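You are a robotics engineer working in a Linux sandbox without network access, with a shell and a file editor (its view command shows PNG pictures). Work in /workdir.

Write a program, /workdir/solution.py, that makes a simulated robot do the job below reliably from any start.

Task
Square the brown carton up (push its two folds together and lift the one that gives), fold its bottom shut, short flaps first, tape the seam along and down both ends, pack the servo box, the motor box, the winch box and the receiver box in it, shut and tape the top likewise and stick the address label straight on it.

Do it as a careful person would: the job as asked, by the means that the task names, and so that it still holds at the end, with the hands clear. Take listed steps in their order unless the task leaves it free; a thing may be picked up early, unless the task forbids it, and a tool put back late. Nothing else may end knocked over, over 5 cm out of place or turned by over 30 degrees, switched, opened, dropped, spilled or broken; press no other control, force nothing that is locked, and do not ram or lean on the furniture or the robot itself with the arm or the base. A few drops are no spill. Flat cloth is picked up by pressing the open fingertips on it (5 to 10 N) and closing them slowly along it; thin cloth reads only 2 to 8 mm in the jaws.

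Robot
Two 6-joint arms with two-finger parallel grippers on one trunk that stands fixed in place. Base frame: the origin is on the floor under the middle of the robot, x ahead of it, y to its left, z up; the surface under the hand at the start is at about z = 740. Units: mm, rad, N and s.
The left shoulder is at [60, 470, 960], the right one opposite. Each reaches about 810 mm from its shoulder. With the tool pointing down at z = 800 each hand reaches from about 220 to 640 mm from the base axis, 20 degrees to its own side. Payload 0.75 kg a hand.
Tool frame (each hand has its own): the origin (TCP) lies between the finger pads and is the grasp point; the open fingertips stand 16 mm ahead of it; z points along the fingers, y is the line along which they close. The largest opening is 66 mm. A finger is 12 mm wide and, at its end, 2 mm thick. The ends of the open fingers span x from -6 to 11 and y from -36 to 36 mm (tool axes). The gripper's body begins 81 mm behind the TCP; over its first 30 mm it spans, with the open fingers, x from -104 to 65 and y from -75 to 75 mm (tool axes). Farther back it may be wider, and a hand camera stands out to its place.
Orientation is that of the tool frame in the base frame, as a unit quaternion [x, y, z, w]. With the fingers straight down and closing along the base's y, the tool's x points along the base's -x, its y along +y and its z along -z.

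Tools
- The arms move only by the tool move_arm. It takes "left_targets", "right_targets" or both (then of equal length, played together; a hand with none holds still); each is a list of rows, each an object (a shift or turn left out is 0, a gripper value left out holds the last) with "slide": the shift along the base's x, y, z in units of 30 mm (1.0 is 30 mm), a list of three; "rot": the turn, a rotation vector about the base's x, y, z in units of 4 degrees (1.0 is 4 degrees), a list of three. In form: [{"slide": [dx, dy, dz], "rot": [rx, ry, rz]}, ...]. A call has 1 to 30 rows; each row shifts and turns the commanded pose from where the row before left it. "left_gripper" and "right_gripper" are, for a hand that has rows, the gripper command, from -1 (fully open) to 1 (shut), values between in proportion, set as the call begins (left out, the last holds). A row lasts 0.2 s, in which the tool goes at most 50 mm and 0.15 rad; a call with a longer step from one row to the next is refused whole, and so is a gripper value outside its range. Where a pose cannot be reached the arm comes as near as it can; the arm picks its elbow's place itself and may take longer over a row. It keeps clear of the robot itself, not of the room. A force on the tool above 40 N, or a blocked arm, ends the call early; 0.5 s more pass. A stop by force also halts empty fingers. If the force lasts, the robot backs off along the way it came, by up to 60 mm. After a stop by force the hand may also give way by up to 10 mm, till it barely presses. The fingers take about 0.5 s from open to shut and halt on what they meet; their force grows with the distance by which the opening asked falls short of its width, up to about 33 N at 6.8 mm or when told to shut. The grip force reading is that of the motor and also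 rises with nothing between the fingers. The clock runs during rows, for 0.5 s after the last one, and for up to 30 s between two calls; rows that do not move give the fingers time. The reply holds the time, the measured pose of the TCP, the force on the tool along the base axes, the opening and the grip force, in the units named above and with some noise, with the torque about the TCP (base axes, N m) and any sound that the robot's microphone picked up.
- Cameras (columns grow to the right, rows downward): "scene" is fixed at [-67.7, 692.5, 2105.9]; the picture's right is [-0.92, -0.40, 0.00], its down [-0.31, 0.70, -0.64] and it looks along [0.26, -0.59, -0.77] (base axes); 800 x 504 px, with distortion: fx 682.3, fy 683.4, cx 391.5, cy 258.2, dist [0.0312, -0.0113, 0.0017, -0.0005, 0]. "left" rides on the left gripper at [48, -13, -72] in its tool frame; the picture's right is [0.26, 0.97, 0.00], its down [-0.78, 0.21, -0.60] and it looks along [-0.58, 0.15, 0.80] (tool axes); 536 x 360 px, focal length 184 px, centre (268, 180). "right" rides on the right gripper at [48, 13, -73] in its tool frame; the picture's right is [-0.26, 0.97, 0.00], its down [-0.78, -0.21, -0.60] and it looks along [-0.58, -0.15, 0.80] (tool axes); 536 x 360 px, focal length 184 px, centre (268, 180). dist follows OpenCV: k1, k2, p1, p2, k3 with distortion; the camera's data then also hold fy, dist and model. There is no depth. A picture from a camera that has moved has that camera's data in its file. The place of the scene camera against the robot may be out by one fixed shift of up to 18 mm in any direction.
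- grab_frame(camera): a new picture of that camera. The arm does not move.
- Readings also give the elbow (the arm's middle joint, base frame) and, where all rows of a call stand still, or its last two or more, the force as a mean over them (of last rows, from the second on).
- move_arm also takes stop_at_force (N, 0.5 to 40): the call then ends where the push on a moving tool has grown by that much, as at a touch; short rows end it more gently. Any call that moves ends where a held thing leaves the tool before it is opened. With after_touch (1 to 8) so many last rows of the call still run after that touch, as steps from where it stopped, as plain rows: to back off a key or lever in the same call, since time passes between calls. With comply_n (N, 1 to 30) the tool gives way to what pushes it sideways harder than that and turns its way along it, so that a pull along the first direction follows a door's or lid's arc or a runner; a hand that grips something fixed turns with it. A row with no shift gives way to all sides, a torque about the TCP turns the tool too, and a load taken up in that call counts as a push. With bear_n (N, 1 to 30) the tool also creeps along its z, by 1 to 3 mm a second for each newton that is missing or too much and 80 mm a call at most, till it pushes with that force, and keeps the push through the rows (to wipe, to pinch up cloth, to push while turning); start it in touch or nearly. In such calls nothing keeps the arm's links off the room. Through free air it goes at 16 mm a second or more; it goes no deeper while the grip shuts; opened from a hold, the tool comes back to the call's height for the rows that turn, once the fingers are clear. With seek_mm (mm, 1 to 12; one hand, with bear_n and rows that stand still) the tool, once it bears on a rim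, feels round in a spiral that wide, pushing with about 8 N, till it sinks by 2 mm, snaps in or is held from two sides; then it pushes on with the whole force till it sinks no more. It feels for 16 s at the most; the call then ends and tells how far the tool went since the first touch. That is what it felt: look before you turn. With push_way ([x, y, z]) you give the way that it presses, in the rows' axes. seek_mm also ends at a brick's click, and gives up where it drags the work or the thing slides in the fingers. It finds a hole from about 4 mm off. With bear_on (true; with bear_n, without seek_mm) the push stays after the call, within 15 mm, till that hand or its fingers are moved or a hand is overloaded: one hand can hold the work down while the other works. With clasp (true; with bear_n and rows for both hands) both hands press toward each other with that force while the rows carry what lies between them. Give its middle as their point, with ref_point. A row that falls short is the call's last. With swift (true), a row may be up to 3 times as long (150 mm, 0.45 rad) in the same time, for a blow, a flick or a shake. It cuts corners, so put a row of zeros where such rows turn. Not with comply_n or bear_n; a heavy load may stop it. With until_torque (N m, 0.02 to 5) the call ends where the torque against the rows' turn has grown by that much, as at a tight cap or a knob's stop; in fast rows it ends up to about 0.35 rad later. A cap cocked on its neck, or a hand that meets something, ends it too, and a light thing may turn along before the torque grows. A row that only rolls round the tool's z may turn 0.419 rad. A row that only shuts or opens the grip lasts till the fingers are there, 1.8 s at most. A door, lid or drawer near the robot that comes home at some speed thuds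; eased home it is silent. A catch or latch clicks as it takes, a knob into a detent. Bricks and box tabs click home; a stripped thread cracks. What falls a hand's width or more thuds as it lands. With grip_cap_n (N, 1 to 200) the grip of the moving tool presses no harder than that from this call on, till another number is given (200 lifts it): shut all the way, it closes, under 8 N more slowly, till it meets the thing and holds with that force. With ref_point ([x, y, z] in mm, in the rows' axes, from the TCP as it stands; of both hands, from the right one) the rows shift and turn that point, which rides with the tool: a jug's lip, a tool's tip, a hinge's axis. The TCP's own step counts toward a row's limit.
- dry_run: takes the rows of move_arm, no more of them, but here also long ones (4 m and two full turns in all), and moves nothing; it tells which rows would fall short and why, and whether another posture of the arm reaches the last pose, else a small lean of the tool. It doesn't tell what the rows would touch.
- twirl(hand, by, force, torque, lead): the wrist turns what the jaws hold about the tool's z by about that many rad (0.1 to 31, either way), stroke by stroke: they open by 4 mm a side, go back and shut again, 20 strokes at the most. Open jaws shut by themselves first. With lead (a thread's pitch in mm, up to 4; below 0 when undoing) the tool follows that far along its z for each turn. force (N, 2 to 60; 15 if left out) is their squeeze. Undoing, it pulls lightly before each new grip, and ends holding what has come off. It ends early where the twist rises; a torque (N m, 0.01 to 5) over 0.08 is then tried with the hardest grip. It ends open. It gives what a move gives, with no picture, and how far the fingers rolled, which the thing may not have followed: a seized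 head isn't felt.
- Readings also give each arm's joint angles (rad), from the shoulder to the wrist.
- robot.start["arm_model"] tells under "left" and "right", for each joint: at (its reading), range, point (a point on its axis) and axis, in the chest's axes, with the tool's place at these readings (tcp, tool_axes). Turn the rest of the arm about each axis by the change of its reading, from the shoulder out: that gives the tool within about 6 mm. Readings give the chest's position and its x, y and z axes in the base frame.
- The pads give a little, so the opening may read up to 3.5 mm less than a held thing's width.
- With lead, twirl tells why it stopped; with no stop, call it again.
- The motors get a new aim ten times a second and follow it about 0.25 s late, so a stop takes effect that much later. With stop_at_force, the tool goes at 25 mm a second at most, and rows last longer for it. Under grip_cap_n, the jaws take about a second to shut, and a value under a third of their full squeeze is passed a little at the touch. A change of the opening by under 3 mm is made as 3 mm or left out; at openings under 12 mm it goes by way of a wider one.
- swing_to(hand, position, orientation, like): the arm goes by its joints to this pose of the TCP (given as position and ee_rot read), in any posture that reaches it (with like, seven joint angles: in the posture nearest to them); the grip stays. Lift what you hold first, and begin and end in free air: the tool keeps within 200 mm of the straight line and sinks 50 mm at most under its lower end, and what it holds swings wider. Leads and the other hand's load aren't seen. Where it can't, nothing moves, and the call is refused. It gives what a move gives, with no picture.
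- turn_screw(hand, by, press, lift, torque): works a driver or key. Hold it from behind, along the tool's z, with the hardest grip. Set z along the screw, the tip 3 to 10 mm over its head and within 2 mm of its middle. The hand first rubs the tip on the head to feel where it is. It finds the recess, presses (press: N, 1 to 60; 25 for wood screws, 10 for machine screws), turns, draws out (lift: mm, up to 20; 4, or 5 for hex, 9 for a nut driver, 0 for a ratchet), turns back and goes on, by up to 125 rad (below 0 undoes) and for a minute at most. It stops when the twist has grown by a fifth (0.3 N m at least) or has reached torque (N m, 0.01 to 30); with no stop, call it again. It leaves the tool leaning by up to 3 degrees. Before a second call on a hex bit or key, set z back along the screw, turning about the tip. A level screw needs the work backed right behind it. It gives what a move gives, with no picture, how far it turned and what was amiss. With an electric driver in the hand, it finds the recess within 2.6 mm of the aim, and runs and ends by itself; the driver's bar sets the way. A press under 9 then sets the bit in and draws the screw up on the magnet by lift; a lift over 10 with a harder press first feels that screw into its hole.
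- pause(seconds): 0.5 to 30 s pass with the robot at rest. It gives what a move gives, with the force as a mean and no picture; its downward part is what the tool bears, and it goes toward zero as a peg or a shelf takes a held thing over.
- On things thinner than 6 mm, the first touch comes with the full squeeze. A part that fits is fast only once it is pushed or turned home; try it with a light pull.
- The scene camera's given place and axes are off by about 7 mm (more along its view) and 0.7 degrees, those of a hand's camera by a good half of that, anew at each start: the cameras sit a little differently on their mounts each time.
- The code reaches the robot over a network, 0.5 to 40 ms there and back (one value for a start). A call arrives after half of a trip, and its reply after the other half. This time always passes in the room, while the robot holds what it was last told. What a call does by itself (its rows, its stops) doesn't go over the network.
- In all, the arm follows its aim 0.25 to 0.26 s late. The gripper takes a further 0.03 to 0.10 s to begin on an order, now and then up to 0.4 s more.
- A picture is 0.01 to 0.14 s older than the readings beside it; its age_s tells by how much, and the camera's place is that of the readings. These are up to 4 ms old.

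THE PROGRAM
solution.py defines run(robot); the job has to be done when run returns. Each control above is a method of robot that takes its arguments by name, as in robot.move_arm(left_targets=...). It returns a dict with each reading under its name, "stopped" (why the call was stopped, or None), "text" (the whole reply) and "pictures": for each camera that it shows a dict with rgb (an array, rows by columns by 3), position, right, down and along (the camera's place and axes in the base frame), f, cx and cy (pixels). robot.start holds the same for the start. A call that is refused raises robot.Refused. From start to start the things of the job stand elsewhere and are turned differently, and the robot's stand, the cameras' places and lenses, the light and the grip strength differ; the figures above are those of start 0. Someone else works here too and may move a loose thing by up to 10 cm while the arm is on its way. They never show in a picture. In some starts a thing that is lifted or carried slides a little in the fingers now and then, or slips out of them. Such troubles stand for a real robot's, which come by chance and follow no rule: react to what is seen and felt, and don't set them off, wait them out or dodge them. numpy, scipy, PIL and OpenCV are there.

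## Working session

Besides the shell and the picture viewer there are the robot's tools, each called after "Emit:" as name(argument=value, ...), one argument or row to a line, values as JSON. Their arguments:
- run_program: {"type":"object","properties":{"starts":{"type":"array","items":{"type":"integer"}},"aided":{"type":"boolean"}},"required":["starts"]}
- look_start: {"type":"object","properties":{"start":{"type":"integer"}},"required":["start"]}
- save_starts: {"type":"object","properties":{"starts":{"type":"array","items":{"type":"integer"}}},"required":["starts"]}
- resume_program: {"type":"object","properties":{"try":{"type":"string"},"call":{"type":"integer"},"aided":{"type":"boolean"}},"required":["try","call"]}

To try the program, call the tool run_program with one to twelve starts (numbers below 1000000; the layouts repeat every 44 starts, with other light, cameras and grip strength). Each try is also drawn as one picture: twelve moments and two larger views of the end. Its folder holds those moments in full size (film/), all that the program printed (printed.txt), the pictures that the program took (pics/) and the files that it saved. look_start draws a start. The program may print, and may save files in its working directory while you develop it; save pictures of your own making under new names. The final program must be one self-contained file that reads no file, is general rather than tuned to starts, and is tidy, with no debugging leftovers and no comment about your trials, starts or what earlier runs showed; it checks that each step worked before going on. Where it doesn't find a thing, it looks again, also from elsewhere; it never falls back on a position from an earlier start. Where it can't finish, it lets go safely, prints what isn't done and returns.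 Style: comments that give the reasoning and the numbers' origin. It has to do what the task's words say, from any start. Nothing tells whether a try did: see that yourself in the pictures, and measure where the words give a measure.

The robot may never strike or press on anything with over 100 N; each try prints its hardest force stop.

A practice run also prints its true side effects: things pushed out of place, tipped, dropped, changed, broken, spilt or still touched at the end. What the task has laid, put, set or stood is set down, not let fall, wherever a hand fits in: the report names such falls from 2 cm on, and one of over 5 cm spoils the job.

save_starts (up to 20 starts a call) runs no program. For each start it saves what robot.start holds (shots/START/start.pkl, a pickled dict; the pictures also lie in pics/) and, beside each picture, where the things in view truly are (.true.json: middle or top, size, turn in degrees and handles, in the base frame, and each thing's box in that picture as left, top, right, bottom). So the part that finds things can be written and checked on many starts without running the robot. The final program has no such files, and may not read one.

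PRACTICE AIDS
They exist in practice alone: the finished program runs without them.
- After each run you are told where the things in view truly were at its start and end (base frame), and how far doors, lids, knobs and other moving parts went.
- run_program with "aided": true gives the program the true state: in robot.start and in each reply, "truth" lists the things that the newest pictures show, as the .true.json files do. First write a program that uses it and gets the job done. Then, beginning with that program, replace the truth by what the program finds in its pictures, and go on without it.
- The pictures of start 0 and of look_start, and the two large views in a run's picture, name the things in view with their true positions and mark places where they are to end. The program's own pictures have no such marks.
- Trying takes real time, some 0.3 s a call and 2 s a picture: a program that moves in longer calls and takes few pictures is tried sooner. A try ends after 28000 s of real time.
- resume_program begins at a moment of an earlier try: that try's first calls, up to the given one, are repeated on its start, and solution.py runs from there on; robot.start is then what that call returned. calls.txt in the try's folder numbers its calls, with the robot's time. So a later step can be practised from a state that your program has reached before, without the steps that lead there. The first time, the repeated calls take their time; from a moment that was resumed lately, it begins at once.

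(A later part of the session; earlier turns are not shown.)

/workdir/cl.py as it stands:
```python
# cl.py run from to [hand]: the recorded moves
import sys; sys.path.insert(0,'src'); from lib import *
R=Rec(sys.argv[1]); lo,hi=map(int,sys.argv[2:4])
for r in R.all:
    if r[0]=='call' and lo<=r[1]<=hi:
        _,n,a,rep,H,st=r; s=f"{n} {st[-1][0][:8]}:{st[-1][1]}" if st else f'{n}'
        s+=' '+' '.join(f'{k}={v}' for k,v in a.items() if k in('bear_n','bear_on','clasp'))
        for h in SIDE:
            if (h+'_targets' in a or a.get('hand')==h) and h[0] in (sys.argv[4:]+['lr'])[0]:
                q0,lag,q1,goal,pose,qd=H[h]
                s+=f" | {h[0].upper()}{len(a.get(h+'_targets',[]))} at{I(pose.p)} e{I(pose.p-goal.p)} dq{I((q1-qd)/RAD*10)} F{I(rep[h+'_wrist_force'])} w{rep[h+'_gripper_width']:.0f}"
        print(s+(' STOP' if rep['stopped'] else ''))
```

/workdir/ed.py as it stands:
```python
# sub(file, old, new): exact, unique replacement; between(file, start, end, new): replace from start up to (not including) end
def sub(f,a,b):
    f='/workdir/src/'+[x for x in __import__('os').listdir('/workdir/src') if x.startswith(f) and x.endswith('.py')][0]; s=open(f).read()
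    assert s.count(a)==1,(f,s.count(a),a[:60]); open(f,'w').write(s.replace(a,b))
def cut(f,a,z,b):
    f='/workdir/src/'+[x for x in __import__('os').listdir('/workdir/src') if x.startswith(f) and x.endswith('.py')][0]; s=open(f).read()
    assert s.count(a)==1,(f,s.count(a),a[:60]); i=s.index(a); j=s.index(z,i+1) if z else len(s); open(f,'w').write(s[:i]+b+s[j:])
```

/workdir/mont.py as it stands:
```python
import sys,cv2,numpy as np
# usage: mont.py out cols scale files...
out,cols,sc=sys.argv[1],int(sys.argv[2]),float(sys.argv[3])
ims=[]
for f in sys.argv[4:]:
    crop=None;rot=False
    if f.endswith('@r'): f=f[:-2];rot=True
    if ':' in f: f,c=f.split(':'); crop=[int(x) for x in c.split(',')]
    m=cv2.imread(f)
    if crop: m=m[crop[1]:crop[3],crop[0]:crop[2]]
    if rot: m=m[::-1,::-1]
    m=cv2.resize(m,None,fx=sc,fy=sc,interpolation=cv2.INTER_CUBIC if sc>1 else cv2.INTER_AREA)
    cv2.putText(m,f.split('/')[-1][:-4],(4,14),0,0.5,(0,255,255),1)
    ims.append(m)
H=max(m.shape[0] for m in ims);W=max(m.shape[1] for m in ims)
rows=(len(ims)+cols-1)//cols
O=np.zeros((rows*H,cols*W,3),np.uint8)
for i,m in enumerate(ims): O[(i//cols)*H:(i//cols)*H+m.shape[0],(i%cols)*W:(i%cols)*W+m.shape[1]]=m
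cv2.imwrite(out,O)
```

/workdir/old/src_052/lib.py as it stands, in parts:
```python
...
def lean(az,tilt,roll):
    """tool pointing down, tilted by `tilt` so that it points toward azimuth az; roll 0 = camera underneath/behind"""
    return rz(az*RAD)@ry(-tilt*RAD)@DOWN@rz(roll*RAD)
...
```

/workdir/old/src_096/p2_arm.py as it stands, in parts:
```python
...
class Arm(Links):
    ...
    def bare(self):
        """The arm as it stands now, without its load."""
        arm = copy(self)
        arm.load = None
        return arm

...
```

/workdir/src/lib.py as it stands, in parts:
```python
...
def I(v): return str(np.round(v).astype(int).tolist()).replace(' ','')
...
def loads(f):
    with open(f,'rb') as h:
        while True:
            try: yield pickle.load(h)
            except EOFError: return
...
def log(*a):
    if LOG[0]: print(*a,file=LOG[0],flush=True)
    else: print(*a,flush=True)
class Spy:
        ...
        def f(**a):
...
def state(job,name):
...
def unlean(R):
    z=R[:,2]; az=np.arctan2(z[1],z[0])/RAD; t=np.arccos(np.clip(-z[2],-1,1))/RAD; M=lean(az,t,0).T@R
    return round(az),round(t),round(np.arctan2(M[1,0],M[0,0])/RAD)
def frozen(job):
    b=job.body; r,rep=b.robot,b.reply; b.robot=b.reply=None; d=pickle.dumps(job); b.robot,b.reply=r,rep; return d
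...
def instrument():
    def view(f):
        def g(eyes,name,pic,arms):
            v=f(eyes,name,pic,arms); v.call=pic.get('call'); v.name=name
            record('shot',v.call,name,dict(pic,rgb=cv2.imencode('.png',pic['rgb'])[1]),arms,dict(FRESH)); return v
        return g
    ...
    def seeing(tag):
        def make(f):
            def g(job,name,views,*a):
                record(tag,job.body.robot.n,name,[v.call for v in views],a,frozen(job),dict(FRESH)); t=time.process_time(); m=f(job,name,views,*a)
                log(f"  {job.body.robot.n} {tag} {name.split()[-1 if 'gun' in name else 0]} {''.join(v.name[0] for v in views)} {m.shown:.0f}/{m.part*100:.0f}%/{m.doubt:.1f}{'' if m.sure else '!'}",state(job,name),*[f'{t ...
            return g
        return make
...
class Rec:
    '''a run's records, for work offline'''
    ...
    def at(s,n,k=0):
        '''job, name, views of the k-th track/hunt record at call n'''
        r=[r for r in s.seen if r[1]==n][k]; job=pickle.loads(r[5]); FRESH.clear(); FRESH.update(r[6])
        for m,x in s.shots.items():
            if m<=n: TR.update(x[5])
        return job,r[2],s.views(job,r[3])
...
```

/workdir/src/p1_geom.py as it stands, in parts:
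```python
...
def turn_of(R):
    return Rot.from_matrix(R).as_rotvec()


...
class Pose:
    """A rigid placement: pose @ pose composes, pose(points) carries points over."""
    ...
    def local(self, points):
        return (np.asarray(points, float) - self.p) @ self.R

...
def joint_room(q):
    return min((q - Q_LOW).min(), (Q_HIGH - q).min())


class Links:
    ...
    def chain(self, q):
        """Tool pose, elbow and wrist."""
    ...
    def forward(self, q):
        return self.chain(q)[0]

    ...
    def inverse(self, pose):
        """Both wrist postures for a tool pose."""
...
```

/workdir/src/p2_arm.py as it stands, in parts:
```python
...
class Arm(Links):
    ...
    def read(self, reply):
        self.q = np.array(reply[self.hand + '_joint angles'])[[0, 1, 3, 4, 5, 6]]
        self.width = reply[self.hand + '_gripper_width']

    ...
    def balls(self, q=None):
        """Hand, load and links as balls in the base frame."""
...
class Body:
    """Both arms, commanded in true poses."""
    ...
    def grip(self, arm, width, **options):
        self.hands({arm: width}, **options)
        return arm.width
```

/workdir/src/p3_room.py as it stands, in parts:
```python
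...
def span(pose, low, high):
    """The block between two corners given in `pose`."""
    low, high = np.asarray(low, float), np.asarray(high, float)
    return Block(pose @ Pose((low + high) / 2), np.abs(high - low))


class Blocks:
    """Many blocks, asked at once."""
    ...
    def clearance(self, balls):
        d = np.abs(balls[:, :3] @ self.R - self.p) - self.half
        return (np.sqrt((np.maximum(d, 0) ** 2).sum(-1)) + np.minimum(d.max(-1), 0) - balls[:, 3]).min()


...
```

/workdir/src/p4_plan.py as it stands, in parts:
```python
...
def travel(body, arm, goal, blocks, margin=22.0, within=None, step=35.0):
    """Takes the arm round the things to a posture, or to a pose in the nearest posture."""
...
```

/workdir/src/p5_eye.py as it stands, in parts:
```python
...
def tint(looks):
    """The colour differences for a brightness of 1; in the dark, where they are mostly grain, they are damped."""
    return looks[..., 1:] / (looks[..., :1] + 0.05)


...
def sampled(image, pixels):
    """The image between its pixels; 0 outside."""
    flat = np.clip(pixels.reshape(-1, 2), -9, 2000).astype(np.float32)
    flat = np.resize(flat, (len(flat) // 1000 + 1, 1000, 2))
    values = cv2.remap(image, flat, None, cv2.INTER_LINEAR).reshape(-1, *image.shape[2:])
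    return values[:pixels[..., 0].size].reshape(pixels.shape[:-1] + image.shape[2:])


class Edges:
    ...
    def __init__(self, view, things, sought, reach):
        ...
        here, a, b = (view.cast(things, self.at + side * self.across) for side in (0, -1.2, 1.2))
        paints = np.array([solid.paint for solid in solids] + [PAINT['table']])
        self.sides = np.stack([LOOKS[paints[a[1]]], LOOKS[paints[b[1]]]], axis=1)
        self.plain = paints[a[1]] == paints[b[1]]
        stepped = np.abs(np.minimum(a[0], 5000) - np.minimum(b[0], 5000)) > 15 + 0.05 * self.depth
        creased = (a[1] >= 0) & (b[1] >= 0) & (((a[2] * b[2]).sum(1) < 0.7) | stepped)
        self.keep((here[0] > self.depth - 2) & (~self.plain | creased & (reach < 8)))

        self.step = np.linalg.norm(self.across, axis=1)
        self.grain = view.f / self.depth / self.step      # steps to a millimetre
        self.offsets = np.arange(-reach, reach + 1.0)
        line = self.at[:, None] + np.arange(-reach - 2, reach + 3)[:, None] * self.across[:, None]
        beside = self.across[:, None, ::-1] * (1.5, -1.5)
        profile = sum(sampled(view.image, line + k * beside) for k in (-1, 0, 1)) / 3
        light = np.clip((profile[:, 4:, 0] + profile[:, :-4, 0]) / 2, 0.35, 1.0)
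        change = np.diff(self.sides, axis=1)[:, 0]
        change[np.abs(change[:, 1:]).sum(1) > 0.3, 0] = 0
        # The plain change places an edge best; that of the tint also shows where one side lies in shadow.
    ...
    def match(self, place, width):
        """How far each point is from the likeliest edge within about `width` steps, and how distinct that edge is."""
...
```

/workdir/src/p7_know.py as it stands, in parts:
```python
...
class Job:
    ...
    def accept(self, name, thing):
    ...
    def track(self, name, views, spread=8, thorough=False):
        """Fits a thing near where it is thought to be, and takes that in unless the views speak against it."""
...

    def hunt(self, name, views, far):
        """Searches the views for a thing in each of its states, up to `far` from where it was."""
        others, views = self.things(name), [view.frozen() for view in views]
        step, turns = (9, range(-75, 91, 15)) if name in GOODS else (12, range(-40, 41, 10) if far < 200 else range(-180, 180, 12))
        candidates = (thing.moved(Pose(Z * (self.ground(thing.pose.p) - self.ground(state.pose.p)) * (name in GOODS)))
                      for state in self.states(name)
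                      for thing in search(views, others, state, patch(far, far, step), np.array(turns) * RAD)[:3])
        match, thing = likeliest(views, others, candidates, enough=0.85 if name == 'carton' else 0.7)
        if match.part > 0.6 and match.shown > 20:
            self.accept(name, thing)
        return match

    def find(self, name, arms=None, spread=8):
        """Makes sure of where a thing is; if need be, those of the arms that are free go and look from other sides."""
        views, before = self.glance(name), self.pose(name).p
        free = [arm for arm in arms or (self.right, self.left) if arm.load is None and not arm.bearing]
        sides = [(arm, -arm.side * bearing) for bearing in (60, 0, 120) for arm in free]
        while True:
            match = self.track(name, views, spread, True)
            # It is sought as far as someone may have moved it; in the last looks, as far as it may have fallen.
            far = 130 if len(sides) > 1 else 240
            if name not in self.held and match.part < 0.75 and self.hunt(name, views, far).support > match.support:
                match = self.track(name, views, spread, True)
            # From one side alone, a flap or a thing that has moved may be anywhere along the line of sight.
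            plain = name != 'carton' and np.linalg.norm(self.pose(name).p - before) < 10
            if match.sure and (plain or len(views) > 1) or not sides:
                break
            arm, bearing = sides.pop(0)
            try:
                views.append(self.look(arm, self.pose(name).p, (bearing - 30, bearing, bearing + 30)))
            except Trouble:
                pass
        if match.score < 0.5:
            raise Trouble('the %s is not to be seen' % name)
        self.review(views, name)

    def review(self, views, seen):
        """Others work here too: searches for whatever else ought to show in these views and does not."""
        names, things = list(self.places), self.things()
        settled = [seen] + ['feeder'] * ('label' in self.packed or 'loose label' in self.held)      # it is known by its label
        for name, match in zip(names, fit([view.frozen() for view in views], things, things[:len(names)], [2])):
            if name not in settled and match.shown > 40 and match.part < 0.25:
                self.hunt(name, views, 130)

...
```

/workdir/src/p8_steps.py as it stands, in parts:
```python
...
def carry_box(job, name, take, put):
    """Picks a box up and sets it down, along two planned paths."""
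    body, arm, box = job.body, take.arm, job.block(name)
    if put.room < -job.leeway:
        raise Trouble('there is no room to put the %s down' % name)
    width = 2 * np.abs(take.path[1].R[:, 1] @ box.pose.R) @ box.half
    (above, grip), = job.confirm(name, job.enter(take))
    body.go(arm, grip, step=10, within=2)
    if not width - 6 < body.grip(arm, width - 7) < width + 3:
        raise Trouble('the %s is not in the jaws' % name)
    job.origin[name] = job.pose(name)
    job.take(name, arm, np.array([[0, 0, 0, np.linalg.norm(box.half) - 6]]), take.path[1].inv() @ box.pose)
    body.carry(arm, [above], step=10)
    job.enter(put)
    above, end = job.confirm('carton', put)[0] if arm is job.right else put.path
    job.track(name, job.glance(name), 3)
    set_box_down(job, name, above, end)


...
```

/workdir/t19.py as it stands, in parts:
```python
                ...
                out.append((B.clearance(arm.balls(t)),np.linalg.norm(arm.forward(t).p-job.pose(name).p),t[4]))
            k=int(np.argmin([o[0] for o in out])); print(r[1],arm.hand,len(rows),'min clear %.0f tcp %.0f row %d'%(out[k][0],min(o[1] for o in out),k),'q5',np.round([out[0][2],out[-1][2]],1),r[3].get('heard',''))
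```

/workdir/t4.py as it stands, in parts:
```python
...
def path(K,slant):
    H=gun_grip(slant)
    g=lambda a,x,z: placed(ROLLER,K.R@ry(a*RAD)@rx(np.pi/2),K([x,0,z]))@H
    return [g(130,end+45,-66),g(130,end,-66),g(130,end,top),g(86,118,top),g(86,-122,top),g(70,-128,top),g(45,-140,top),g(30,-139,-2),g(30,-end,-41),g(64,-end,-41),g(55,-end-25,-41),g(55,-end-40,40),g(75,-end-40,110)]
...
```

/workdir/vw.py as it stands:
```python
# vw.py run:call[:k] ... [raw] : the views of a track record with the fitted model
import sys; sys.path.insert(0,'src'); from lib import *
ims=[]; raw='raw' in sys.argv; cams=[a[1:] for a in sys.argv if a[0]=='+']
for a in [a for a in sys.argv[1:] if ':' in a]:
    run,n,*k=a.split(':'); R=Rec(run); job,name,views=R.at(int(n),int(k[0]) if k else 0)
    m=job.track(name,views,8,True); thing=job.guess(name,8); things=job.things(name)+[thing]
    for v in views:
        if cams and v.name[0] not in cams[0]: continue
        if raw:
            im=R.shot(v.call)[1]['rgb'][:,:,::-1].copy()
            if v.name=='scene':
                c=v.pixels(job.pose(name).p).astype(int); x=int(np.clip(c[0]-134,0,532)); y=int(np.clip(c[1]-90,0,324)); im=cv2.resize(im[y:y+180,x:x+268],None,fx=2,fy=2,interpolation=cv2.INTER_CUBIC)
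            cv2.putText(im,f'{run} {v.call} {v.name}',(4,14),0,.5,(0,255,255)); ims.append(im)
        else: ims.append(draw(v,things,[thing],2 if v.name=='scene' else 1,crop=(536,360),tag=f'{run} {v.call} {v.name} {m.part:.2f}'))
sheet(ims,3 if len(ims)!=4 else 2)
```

```bash
cd /workdir; python cl.py 104/1 485 500; python vw.py 104/1:493 104/1:476 ; cp v/a.png v/b.png; python vw.py 104/1:493 104/1:476 raw; python lg.py 104/1 485 497 -a
```

```text
486 carry_bo:833  | R28 at[270,58,835] e[-4,0,1] dq[3,-4,5,3,0,-5] F[1,1,3] w66
487 carry_bo:833  | R1 at[272,59,832] e[-3,1,-2] dq[3,2,1,1,-3,-4] F[-5,-11,2] w66
488 carry_bo:833  | R1 at[274,59,833] e[-1,0,-1] dq[0,2,0,3,0,-2] F[-4,-5,-3] w66
492 carry_bo:834  | R6 at[272,56,774] e[-2,-3,-5] dq[1,3,3,-3,2,2] F[-4,-7,5] w66
493 carry_bo:834  | R1 at[279,60,779] e[5,1,0] dq[-4,3,-5,7,-3,-11] F[-1,0,-3] w66
494 carry_bo:834  | R1 at[276,59,777] e[2,0,-2] dq[-3,3,-1,10,-2,-13] F[6,10,-8] w66
495 carry_bo:834  | R1 at[274,58,777] e[0,-1,-2] dq[0,2,1,3,-1,-1] F[6,10,-8] w66
496 carry_bo:835  | R3 at[274,58,778] e[0,-1,-1] dq[1,0,1,-7,-1,10] F[5,10,-3] w43
497  | R3 at[273,58,778] e[-1,-1,-1] dq[2,-1,2,-15,-1,18] F[4,7,-8] w63
498  | R8 at[268,32,905] e[-2,3,10] dq[3,-8,-5,-2,5,3] F[0,0,-7] w63
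499  | L8 at[214,137,1160] e[0,0,2] dq[0,-2,0,1,-2,1] F[-4,9,-10] w66
500  | R18 at[334,-524,1063] e[1,1,10] dq[4,0,-18,-1,15,4] F[9,-1,3] w63
##### 104_start1
 485 motor slrrlrl 154/70%/1.6! [274,58,769] y-6 | err[0,-1,0] y-0
 485 hunt motor slrrlrl 153/76%/1.6 [275,58,771] y-6 | err[0,0,2] y0 2s
 485 motor slrrlrl 153/76%/1.7 [274,58,771] y-6 | err[0,0,2] y-0
485 pack_box motor box
 491 motor slr 87/79%/1.9 [274,59,771] y-6 | err[0,0,2] y-0
  !!496 pack_box: Trouble('the motor box is not in the jaws') line [855, 836]
Once more, as the motor box is not in the jaws.Traceback (most recent call last):
  File "/workdir/vw.py", line 5, in <module>
    run,n,*k=a.split(':'); R=Rec(run); job,name,views=R.at(int(n),int(k[0]) if k else 0)
                                                      ~~~~^^^^^^^^^^^^^^^^^^^^^^^^^^^^^^
  File "/workdir/src/lib.py", line 140, in at
    r=[r for r in s.seen if r[1]==n][k]; job=pickle.loads(r[5]); FRESH.clear(); FRESH.update(r[6])
      ~~~~~~~~~~~~~~~~~~~~~~~~~~~~~~^^^
IndexError: list index out of range
Traceback (most recent call last):
  File "/workdir/vw.py", line 5, in <module>
    run,n,*k=a.split(':'); R=Rec(run); job,name,views=R.at(int(n),int(k[0]) if k else 0)
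                                                      ~~~~^^^^^^^^^^^^^^^^^^^^^^^^^^^^^^
  File "/workdir/src/lib.py", line 140, in at
    r=[r for r in s.seen if r[1]==n][k]; job=pickle.loads(r[5]); FRESH.clear(); FRESH.update(r[6])
      ~~~~~~~~~~~~~~~~~~~~~~~~~~~~~~^^^
IndexError: list index out of range
```

View /workdir/v/a.png

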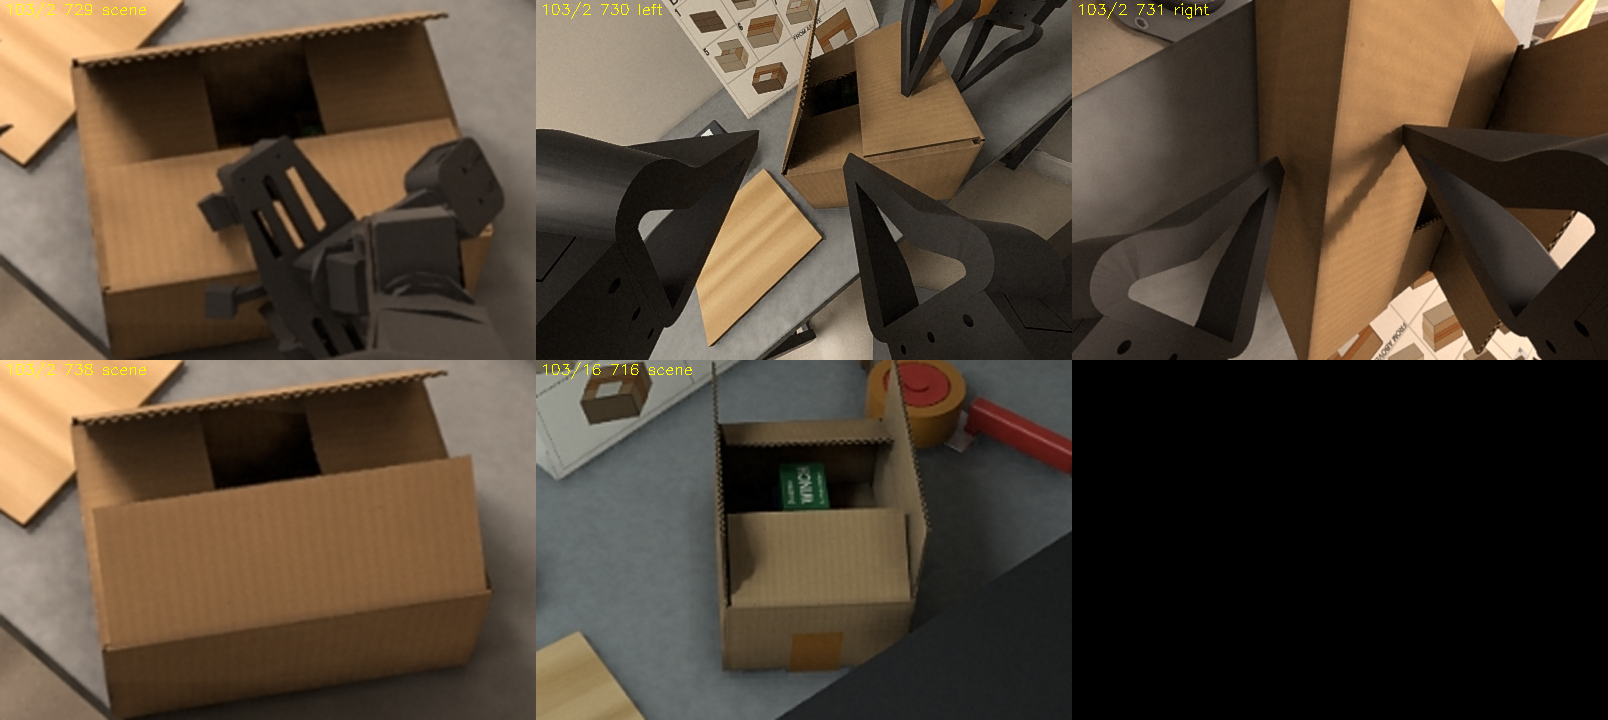

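```bash
cd /workdir; python vw.py 104/1:507 104/1:491; cp v/a.png v/b.png; python vw.py 104/1:507 104/1:491 raw; python mont.py v/c.png 1 1 v/b.png v/a.png
```

```text
(no output)
```

View /workdir/v/c.png

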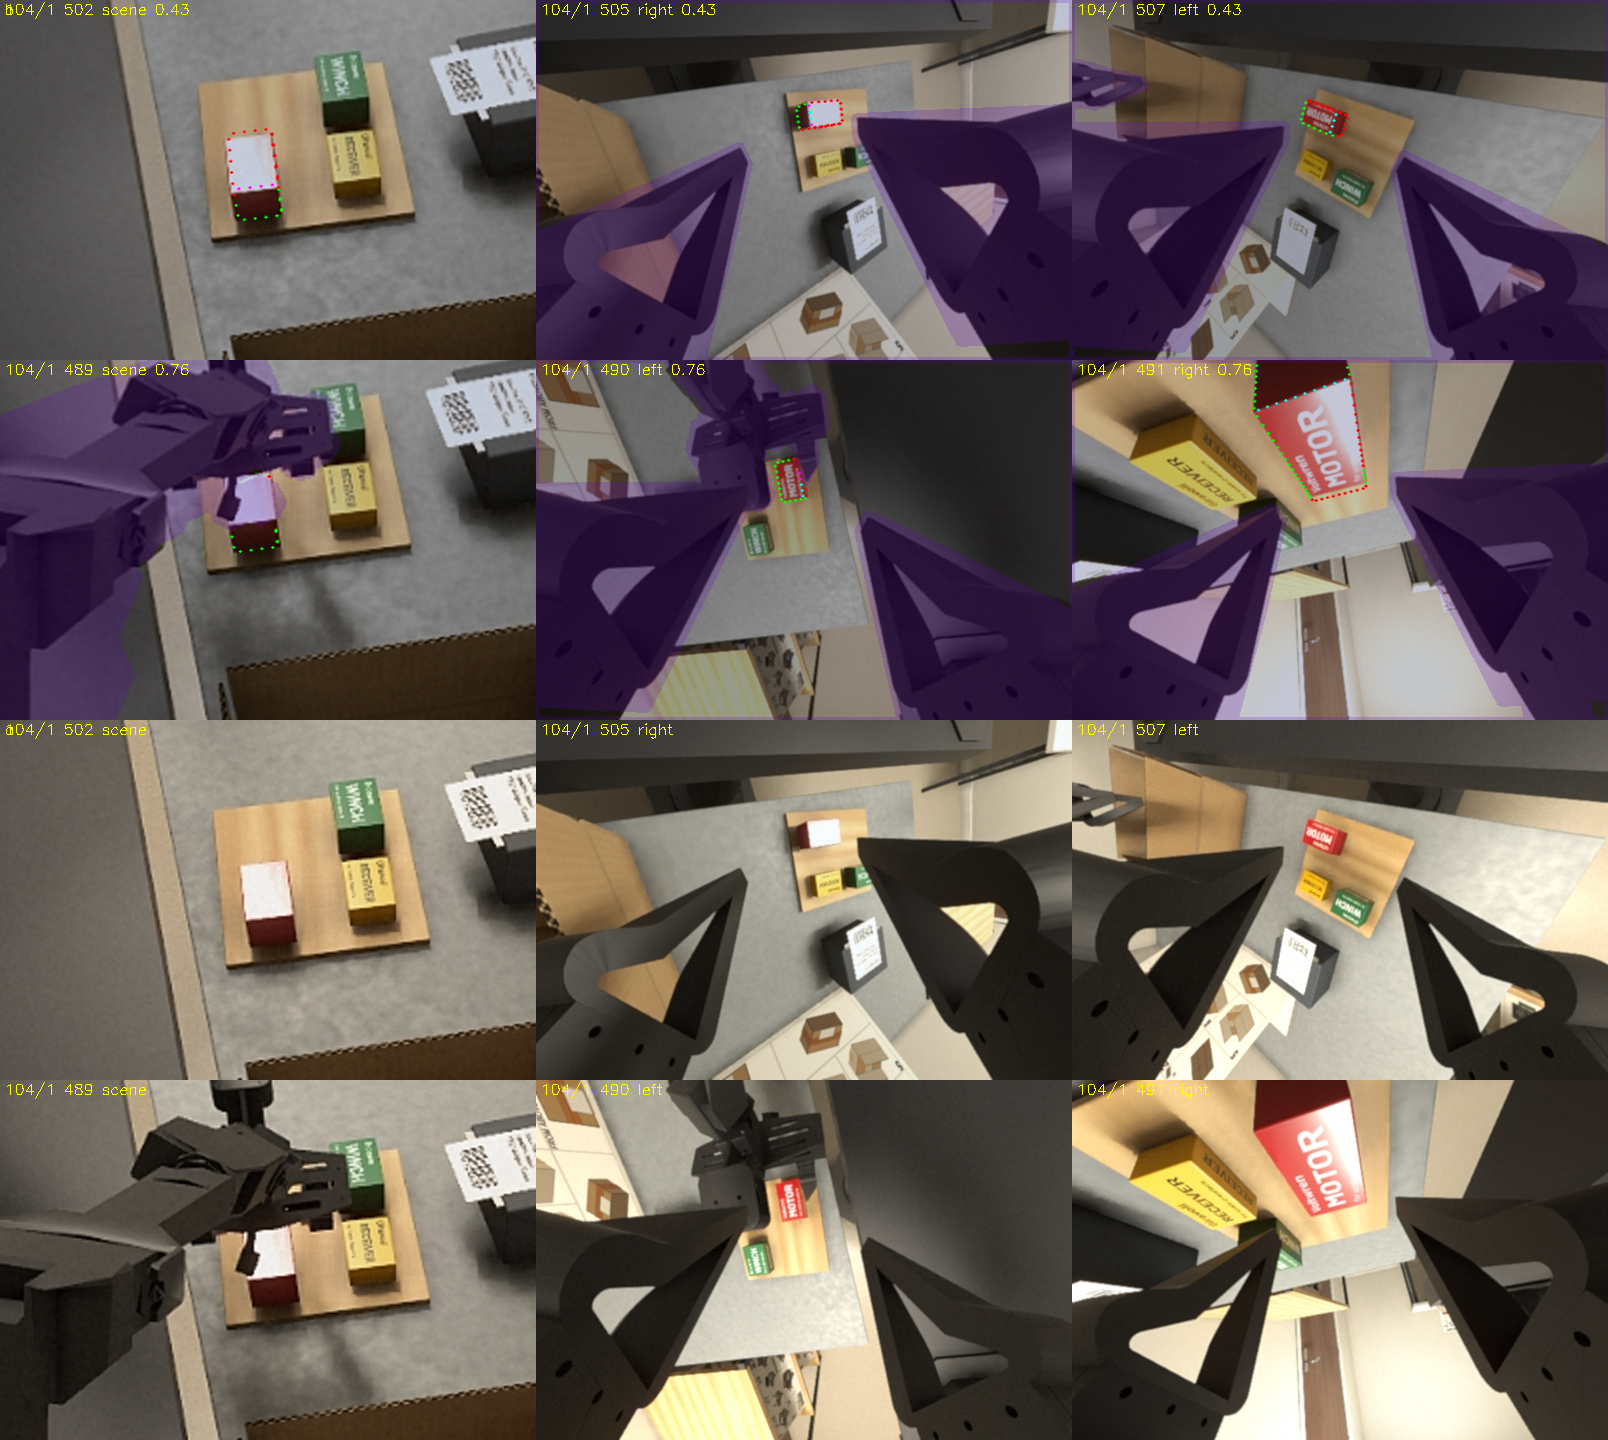

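```bash
cd /workdir; python - <<'EOF'
from ed import *
sub('p5',"""        self.step = np.linalg.norm(self.across, axis=1)
""","""        # Where a glossy face glares, its colour tells nothing.
        for side, own in zip((-3, 3), self.sides.transpose(1, 0, 2)):
            looks = sampled(view.image, self.at + side * self.across)
            self.plain |= (np.abs(own[:, 1:]).sum(1) > 0.55) & (looks[:, 0] > 1.35) & (np.abs(tint(looks)).sum(1) < 0.15)

        self.step = np.linalg.norm(self.across, axis=1)
""")
sub('p7',"""    def hunt(self, name, views, far):
        \"\"\"Searches the views for a thing in each of its states, up to `far` from where it was.\"\"\"
""","""    def hunt(self, name, views, far, known):
        \"\"\"Searches the views for a thing in each of its states, up to `far` from where it was; tells if that beats the known match.\"\"\"
""")
sub('p7',"""        if match.part > 0.6 and match.shown > 20:
            self.accept(name, thing)
        return match
""","""        better = match.part > 0.6 and match.shown > 20 and match.support > known.support + 8
        if better:
            self.accept(name, thing)
        return better
""")
sub('p7',"self.hunt(name, views, far).support > match.support:","self.hunt(name, views, far, match):")
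sub('p7',"                self.hunt(name, views, 130)","                self.hunt(name, views, 130, match)")
sub('p8',"if not width - 6 < body.grip(arm, width - 7) < width + 3:","if abs(body.grip(arm, width - 7) - width) > 6:")
s=open('src/lib.py').read()
s=s.replace("""m=f(job,name,views,*a)
""","""m=f(job,name,views,*a)
                if tag=='hunt': log(f"  {job.body.robot.n} hunt {name.split()[-1 if 'gun' in name else 0]} {''.join(v.name[0] for v in views)} {'found' if m else 'no'}",state(job,name) if m else ''); return m
""").replace("[v.call for v in views],a,frozen(job)","[v.call for v in views],[x for x in a if not isinstance(x,Match)],frozen(job)")
open('src/lib.py','w').write(s)
print(np.abs(np.array([[1.22,.98,.69],[1.4,1.18,.88],[1.05,.66,.26],[1.2,.42,.38],[.5,.72,1.1],[.5,.85,.52],[1.45,1.22,.3]])@np.array([[1,-1,0],[0,1,-1]]).T).sum(1)) if (np:=__import__('numpy')) else 0
EOF
python - <<'EOF'
import sys; sys.path.insert(0,'/workdir/src'); from lib import *
R=Rec('104/1')
for n in (476,479,491,502,505,507,509):
    job,name,views=R.at(n); job.places[name]=Pose(job.places[name].p*(1,1,0)+(0,0,769),rz(-6*RAD)); m=job.track(name,views,8); print(n,m,state(job,name))
EOF
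python cl.py 104/4 641 672; python lg.py 104/4 639 672 -a; python cl.py 104/5 585 607 l
```

```text
[0.53 0.52 0.79 0.82 0.6  0.68 1.15]
476 Match(shown=np.float64(35.0), part=np.float64(0.7142857142857143), doubt=np.float64(2.9176657205377152), support=np.float64(19.0)) [274,56,769] y-6 | err[0,-2,0] y-0
479 Match(shown=np.float64(43.0), part=np.float64(0.6976744186046512), doubt=np.float64(2.6920015630132257), support=np.float64(39.5)) [274,57,769] y-6 | err[0,-1,0] y-0
491 Match(shown=np.float64(68.0), part=np.float64(0.9558823529411765), doubt=np.float64(2.1725737753047754), support=np.float64(82.5)) [274,60,769] y-7 | err[0,1,0] y-1
502 Match(shown=np.float64(8.0), part=np.float64(1.0), doubt=np.float64(5.271053549577211), support=np.float64(26.0)) [273,58,769] y-6 | err[1,0,0] y-0
505 Match(shown=np.float64(21.0), part=np.float64(0.8571428571428571), doubt=np.float64(3.453701889523898), support=np.float64(59.5)) [271,59,769] y-5 | err[-1,1,0] y1
507 Match(shown=np.float64(43.0), part=np.float64(0.9534883720930233), doubt=np.float64(2.674896704150417), support=np.float64(88.0)) [271,59,769] y-6 | err[-1,0,0] y0
509 Match(shown=np.float64(68.0), part=np.float64(0.8529411764705882), doubt=np.float64(2.2498169053378154), support=np.float64(97.0)) [272,59,769] y-6 | err[0,1,0] y-0
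641 leave_sh:318  | L13 at[202,-25,914] e[2,0,-2] dq[-3,2,0,2,-2,-4] F[2,-11,-4] w0
642 fold_fir:367  | L3 at[203,-23,914] e[2,2,-2] dq[-3,1,4,-6,-2,1] F[2,-12,-4] w36
643 fold_fir:368  | L6 at[331,28,985] e[-2,-4,0] dq[4,4,-7,13,3,-9] F[4,-12,-3] w36
644 fold_fir:368  | L0 at[264,-56,1077] e[-70,-88,93] dq[2,7,-5,8,-426,-6] F[-2,3,3] w36
645 fold_fir:368  | L14 at[289,37,905] e[1,-1,0] dq[0,0,-4,3,3,-2] F[-1,6,7] w36
649 fold_fir:368  | L2 at[280,44,908] e[0,-1,3] dq[0,-2,-3,1,0,1] F[3,-7,-9] w36
650 fold_fir:368  | L1 at[279,45,907] e[0,0,2] dq[0,-3,1,1,0,-2] F[2,-4,3] w36
651 fold_fir:368  | L1 at[279,45,906] e[0,0,1] dq[0,-2,1,1,0,-2] F[-2,5,6] w36
655 fold_fir:369  | L7 at[315,16,911] e[-1,1,-2] dq[1,1,3,0,-2,0] F[-3,8,6] w36
656 fold_fir:369  | L1 at[316,14,912] e[0,0,-1] dq[0,1,-1,0,1,1] F[-2,4,0] w36
657 pinch_fl:163  | L3 at[316,13,912] e[0,-1,-1] dq[0,1,-2,0,4,-5] F[-4,8,0] w2
658 fold_fir:371  | L17 at[291,-15,902] e[5,6,4] dq[-6,-3,6,1,-12,63] F[-1,10,6] w2
659 fold_fir:373  | R10 at[343,-139,974] e[-2,2,-1] dq[2,1,1,4,0,3] F[0,-1,-6] w56
660 fold_fir:374  | L12 at[291,-16,902] e[14,39,31] dq[-28,-48,79,-25,-74,382] F[-1,9,6] w2
664  | R8 at[344,-137,1110] e[1,1,10] dq[0,-4,-14,1,3,0] F[-12,-14,-11] w56
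665  | L3 at[290,-17,902] e[13,38,31] dq[-27,-48,78,-25,-71,371] F[1,3,2] w23
666  | L8 at[290,-17,902] e[38,-39,-62] dq[-49,152,-129,-51,-9,30] F[2,4,3] w23
667  | R12 at[329,-527,1063] e[-4,-2,9] dq[-7,-10,-9,3,15,-13] F[9,-1,6] w56
668  | L15 at[553,276,1013] e[-1,-2,-17] dq[-3,16,9,-48,-11,40] F[10,-7,-4] w22
669  | L0 at[473,285,903] e[-82,6,-127] dq[-3,18,10,-50,381,40] F[1,-2,3] w22
670  | L11 at[300,603,1052] e[0,0,-2] dq[0,5,0,-1,2,-2] F[5,2,-2] w22
672  | R8 at[269,-293,1018] e[0,5,5] dq[17,-7,-6,-7,-9,28] F[0,-2,6] w56
##### 104_start4
 639 slr 174/70%/1.9! t[351,-134,794] y49 W88 lt77 rt88 | err[-1,2,2] y0 W0
641 fold_first_long
     left room 3 (-40, 100, -4) slack 206 q5 -1.5
 648 slr 147/84%/2.1 t[343,-126,794] y50 W89 ft-4 lt84 rt100 | err[-2,3,2] y0 W1
     left room 1 (-40, 100, -4) slack 206 q5 -1.5
 654 slr 148/82%/1.7 t[344,-126,794] y50 W89 ft-4 lt90 bt-5 rt105 | err[-2,2,2] y0 W1
 663 slr 270/81%/1.7 t[345,-130,794] y49 W89 ft30 lt87 rt88 | err[0,-1,2] y0 W1
Once more, as a flap has not stayed down.
 671 s 77/82%/3.9 t[334,-140,794] y56 W89 ft55 lt87 rt88 | err[-4,-3,2] y4 W1 ft=14 rt=72
585 leave_sh:318  | L13 at[206,-101,916] e[-1,-1,-2] dq[1,3,-1,0,1,5] F[2,-14,-4] w0
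586 fold_fir:367  | L3 at[205,-101,916] e[-2,0,-2] dq[2,2,0,-2,2,6] F[2,-10,-4] w36
587 fold_fir:368  | L18 at[288,-40,907] e[-1,0,2] dq[1,-5,3,1,-4,3] F[1,-3,4] w36
588 fold_fir:368  | L1 at[289,-40,904] e[-1,0,0] dq[1,3,-2,0,4,-1] F[-2,7,5] w36
592 fold_fir:368  | L19 at[239,-126,940] e[1,0,-2] dq[-2,2,2,-8,-5,10] F[-2,10,2] w36
593 fold_fir:368  | L0 at[146,-183,1005] e[-91,-57,62] dq[-2,6,1,-5,-379,4] F[-1,3,2] w36
594 fold_fir:368  | L16 at[284,-34,906] e[-2,-2,1] dq[2,-1,0,-3,1,0] F[1,-2,4] w36
595 fold_fir:368  | L1 at[288,-31,903] e[2,1,-2] dq[-2,1,0,0,1,0] F[0,0,4] w36
596 fold_fir:368  | L1 at[287,-32,904] e[1,1,-1] dq[0,1,0,3,-1,-1] F[1,-3,-3] w36
600 fold_fir:369  | L6 at[321,-64,914] e[0,-1,1] dq[1,0,-3,5,-1,-3] F[-4,10,6] w36
601 pinch_fl:163  | L3 at[322,-64,914] e[1,-1,1] dq[-1,2,-5,0,0,-6] F[-4,9,6] w2
602 fold_fir:371  | L17 at[292,-97,901] e[2,1,3] dq[-1,-1,-1,3,-3,14] F[-2,12,6] w2
603 fold_fir:373 
604 fold_fir:374  | L12 at[282,-117,888] e[6,7,17] dq[-9,-20,21,-18,-20,138] F[-1,10,8] w3
```

```bash
cd /workdir; cat > t23.py <<'EOF'
import sys; sys.path.insert(0,'src'); from lib import *
S=Blocks([span(Pose(), (-400, -700, 600), (175, 700, 820))])
for run,calls in (('104/4',(658,660,666,750,752,802,804,860,862)),('104/5',(602,604))):
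    R=Rec(run); job=pickle.loads([r for r in R.all if r[0]=='ck'][-1][3]); arm=job.left
    for r in R.all:
        if r[0]=='call' and r[1] in calls:
            q=r[4]['left'][2]; arm.width=2; bare=copy(arm); bare.shoulder=arm.told.shoulder
            B=bare.balls(q); c=np.array([S.clearance(b[None]) for b in B]); k=c.argmin(); T=arm.told.forward(q); _,e,w=arm.told.chain(q)
            print(run,r[1],'e',I(r[4]['left'][4].p-r[4]['left'][3].p),'q',q.round(2),'tcp',I(T.p),unlean(T.R),'wrist',I(w),'elbow',I(e),'clear %.0f'%c[k],I(B[k]),'local',I(T.local(B[k,:3])))
EOF
python t23.py; grep -rn "dry_run" --include=*.py old src | head -5; grep -rn -A3 "dry_run" runs/*/printed.txt 2>/dev/null | head -10
```

```text
104/4 658 e [5,6,4] q [ 1.3  0.7  2.   0.5 -1.4 -0.8] tcp [280,-26,896] (-49, 98, 35) wrist [151,124,869] elbow [122,235,1146] clear 11 [191,8,838,13] local [12,-64,-91]
104/4 660 e [14,39,31] q [ 1.3  0.7  2.   0.5 -1.4 -0.8] tcp [280,-26,896] (-49, 98, 35) wrist [151,124,869] elbow [122,235,1146] clear 11 [191,8,837,13] local [12,-64,-91]
104/4 666 e [38,-39,-62] q [ 1.3  0.7  2.   0.5 -1.4 -0.8] tcp [280,-27,895] (-49, 98, 36) wrist [150,123,869] elbow [121,235,1146] clear 10 [191,7,836,13] local [12,-64,-91]
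104/4 750 e [1,1,0] q [ 1.3  0.7  2.   0.5 -1.3 -0.9] tcp [280,-44,893] (-49, 97, 41) wrist [149,105,869] elbow [118,230,1140] clear 9 [194,-7,832,13] local [12,-64,-91]
104/4 752 e [16,21,29] q [ 1.3  0.7  1.9  0.5 -1.3 -0.9] tcp [280,-45,894] (-49, 97, 42) wrist [149,104,869] elbow [119,230,1140] clear 10 [195,-8,831,13] local [12,-64,-91]
104/4 802 e [3,7,5] q [ 1.4  0.8  1.8  0.8 -1.3 -0.9] tcp [262,-61,899] (-41, 98, 32) wrist [112,68,870] elbow [93,217,1129] clear 9 [168,-43,842,13] local [12,-64,-91]
104/4 804 e [-3,5,33] q [ 1.4  0.8  1.8  0.8 -1.3 -0.9] tcp [262,-62,899] (-41, 98, 32) wrist [112,67,869] elbow [93,217,1129] clear 9 [168,-43,842,13] local [12,-64,-91]
104/4 860 e [0,1,0] q [ 1.3  0.7  2.   0.5 -1.3 -0.9] tcp [283,-41,893] (-50, 97, 40) wrist [155,111,868] elbow [123,232,1141] clear 12 [198,-2,831,13] local [12,-64,-91]
104/4 862 e [16,24,28] q [ 1.3  0.7  2.   0.5 -1.3 -0.9] tcp [281,-42,892] (-50, 97, 42) wrist [153,110,868] elbow [122,231,1141] clear 11 [197,-3,829,13] local [12,-64,-91]
104/5 602 e [2,1,3] q [ 1.3  0.8  1.7  0.6 -1.2 -0.9] tcp [298,-93,904] (-45, 98, 34) wrist [159,47,874] elbow [119,216,1119] clear 25 [162,43,875,30] local [0,0,-195]
104/5 604 e [6,7,17] q [ 1.4  0.9  1.6  0.7 -1.1 -1.3] tcp [288,-113,890] (-45, 96, 53) wrist [148,28,868] elbow [112,207,1107] clear 12 [193,-86,836,13] local [-12,-64,-91]
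old/src_096/p1_geom.py:119:# joint ends where dry_run has the arm meet the body.
old/src_093/p1_geom.py:119:# joint ends where dry_run has the arm meet the body.
old/src_100/p1_geom.py:119:# joint ends where dry_run has the arm meet the body.
old/src_099/p1_geom.py:119:# joint ends where dry_run has the arm meet the body.
old/src_095/p1_geom.py:119:# joint ends where dry_run has the arm meet the body.
```

```bash
cd /workdir; cat > solution.py <<'EOF'
import sys; sys.path.insert(0,'/workdir/src')
from lib import *
def run(robot):
    body=Body(robot); arm=body.left; rng=np.random.default_rng(0); out=[]
    travel(body,body.right,PARKED['right'],UNSEEN_ROOM,margin=45,step=45)
    for k,(roll0,sign) in enumerate(((20,-1),(200,1),(80,1),(-80,1))):
        home=Pose((300,-30,1020),lean(-30,80,roll0)); q=[q for q in arm.inverse(home) if q[4]*sign>0][0]
        if joint_room(q)<.1: q=[q for q in arm.inverse(home) if q[4]*sign<0][0]
        travel(body,arm,q,UNSEEN_ROOM,margin=30)
        for i in range(60):
            P=arm.told.forward(arm.q+arm.lag-arm.sag(arm.q))
            top=Pose((rng.uniform(225,340),rng.uniform(-120,40),945),lean(rng.uniform(-50,0),rng.uniform(62,100),roll0+rng.uniform(-50,60)))
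            rows=[{'slide':((top.p-P.p)/30).tolist(),'rot':(turn_of(top.R@P.R.T)/4/RAD).tolist()}]+[{'slide':[0,0,-5/30]}]*29
            try: r=robot.dry_run(left_targets=rows); t=r['text']
            except robot.Refused as e: t='refused '+str(e)
            out.append((top,arm.q.copy(),t))
            if i<2 and k<2: print(I(top.p),t[:420])
    pickle.dump(out,open('dry.pkl','wb'))
EOF
```

```text
(no output)
```

Emit:
run_program(
  starts=[4],
  aided=true,
)

```text
start 4: the program ran to its end; ended at 38 s after 249 calls; force stops 0; side effects: none; picture: runs/105_start4/film.png
truly, at the start (base frame, mm): brown carton middle [363.0, -127.0, 742.0], turned -89.0 degrees; servo box middle [291.0, 210.0, 765.0], turned -95.0 degrees; brown carton inside top [319.0, -128.0, 828.0], turned -89.0 degrees; motor box middle [283.0, 110.0, 769.0], turned -95.0 degrees; winch box middle [385.0, 202.0, 767.0], turned -95.0 degrees; receiver box middle [377.0, 102.0, 761.0], turned -95.0 degrees; address label middle [523.0, 144.0, 815.0], turned -87.0 degrees; goods board middle [334.0, 156.0, 744.0], turned -95.0 degrees; brown carton left wall middle [363.0, -92.0, 749.0], turned to 2.0 degrees (shut 90.0, open 0.0); brown carton left bottom flap middle [273.0, -93.0, 749.0], turned to 0.0 degrees (shut 90.0, open 0.0); brown carton front bottom flap middle [270.0, -128.0, 742.0], turned to 0.0 degrees (shut 90.0, open 0.0); label feeder middle [549.0, 146.0, 777.0], turned -87.0 degrees; brown carton left top flap middle [453.0, -91.0, 749.0], turned to 0.0 degrees (shut 90.0, open 0.0); brown carton front top flap middle [457.0, -126.0, 742.0], turned to 0.0 degrees (shut 90.0, open 0.0); brown carton back wall middle [366.0, -297.0, 752.0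], turned to 178.0 degrees (shut 90.0, open 0.0); brown carton back bottom flap middle [272.0, -298.0, 752.0], turned to 0.0 degrees (shut 90.0, open 0.0)
truly, at the end (base frame, mm): brown carton middle [363.0, -127.0, 742.0], turned -89.0 degrees; servo box middle [291.0, 210.0, 765.0], turned -95.0 degrees; motor box middle [283.0, 110.0, 769.0], turned -95.0 degrees; winch box middle [385.0, 202.0, 767.0], turned -95.0 degrees; receiver box middle [377.0, 102.0, 761.0], turned -95.0 degrees; address label middle [523.0, 144.0, 815.0], turned -87.0 degrees; brown carton left bottom flap middle [273.0, -93.0, 749.0], turned to 0.0 degrees (shut 90.0, open 0.0); brown carton left wall middle [363.0, -92.0, 749.0], turned to 2.0 degrees (shut 90.0, open 0.0); brown carton front bottom flap middle [270.0, -128.0, 742.0], turned to 0.0 degrees (shut 90.0, open 0.0); brown carton left top flap middle [453.0, -91.0, 749.0], turned to 0.0 degrees (shut 90.0, open 0.0); goods board middle [334.0, 156.0, 744.0], turned -95.0 degrees; red tape gun middle [455.0, -482.0, 769.0], turned -6.0 degrees; brown carton front top flap middle [457.0, -126.0, 742.0], turned to 0.0 degrees (shut 90.0, open 0.0); brown carton back wall middle [366.0, -297.0, 752.0], turned to 178.0 degrees (shut 90.0, open 0.0); brown carton back bottom flap middle [272.0, -298.0, 752.0], turned to 0.0 degrees (shut 90.0, open 0.0); label feeder middle [549.0, 146.0, 777.0], turned -87.0 degrees
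truly, parts that move: brown carton left wall turns from 90 (shut) to 0 (open) degrees: 2 at the start, 2 to 2 on the way, 2 at the end; brown carton left bottom flap turns from 90 (shut) to 0 (open) degrees: 0 at the start, 0 to 0 on the way, 0 at the end; brown carton front bottom flap turns from 90 (shut) to 0 (open) degrees: 0 at the start, 0 to 0 on the way, 0 at the end; brown carton left top flap turns from 90 (shut) to 0 (open) degrees: 0 at the start, 0 to 0 on the way, 0 at the end; brown carton front top flap turns from 90 (shut) to 0 (open) degrees: 0 at the start, 0 to 0 on the way, 0 at the end; brown carton back wall turns from 90 (shut) to 0 (open) degrees: 178 at the start, 178 to 178 on the way, 178 at the end; brown carton back bottom flap turns from 90 (shut) to 0 (open) degrees: 0 at the start, 0 to 0 on the way, 0 at the end
[298,-77,945] every row is in reach
[330,-23,945] left hand would fall short: row 23, 24, 25, 26, 27, 28, 29, 30 (row 23: the arm would meet the robot's body; short by 7.0 mm and 0.0 rad; no clear posture reaches the last pose from here; it does with the tool turned by [0.052, 0.244, -0.07] rad about the base axes)
[328,-27,945] left hand would fall short: row 21, 22, 23, 24, 25, 26, 27, 28, 29, 30 (row 21: the arm would meet the robot's body; short by 3.0 mm and 0.0 rad; no clear posture reaches the last pose from here; it does with the tool turned by [-0.157, -0.14, -0.14] rad about the base axes)
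[320,-35,945] left hand would fall short: row 10, 11, 12, 13, 14, 15, 16, 17, 18, 19, 20, 21, 22, 23, 24, 25, 26, 27, 28, 29, 30 (row 10: the arm would meet the robot's body; short by 4.0 mm and 0.0 rad; no clear posture reaches the last pose from here)
```

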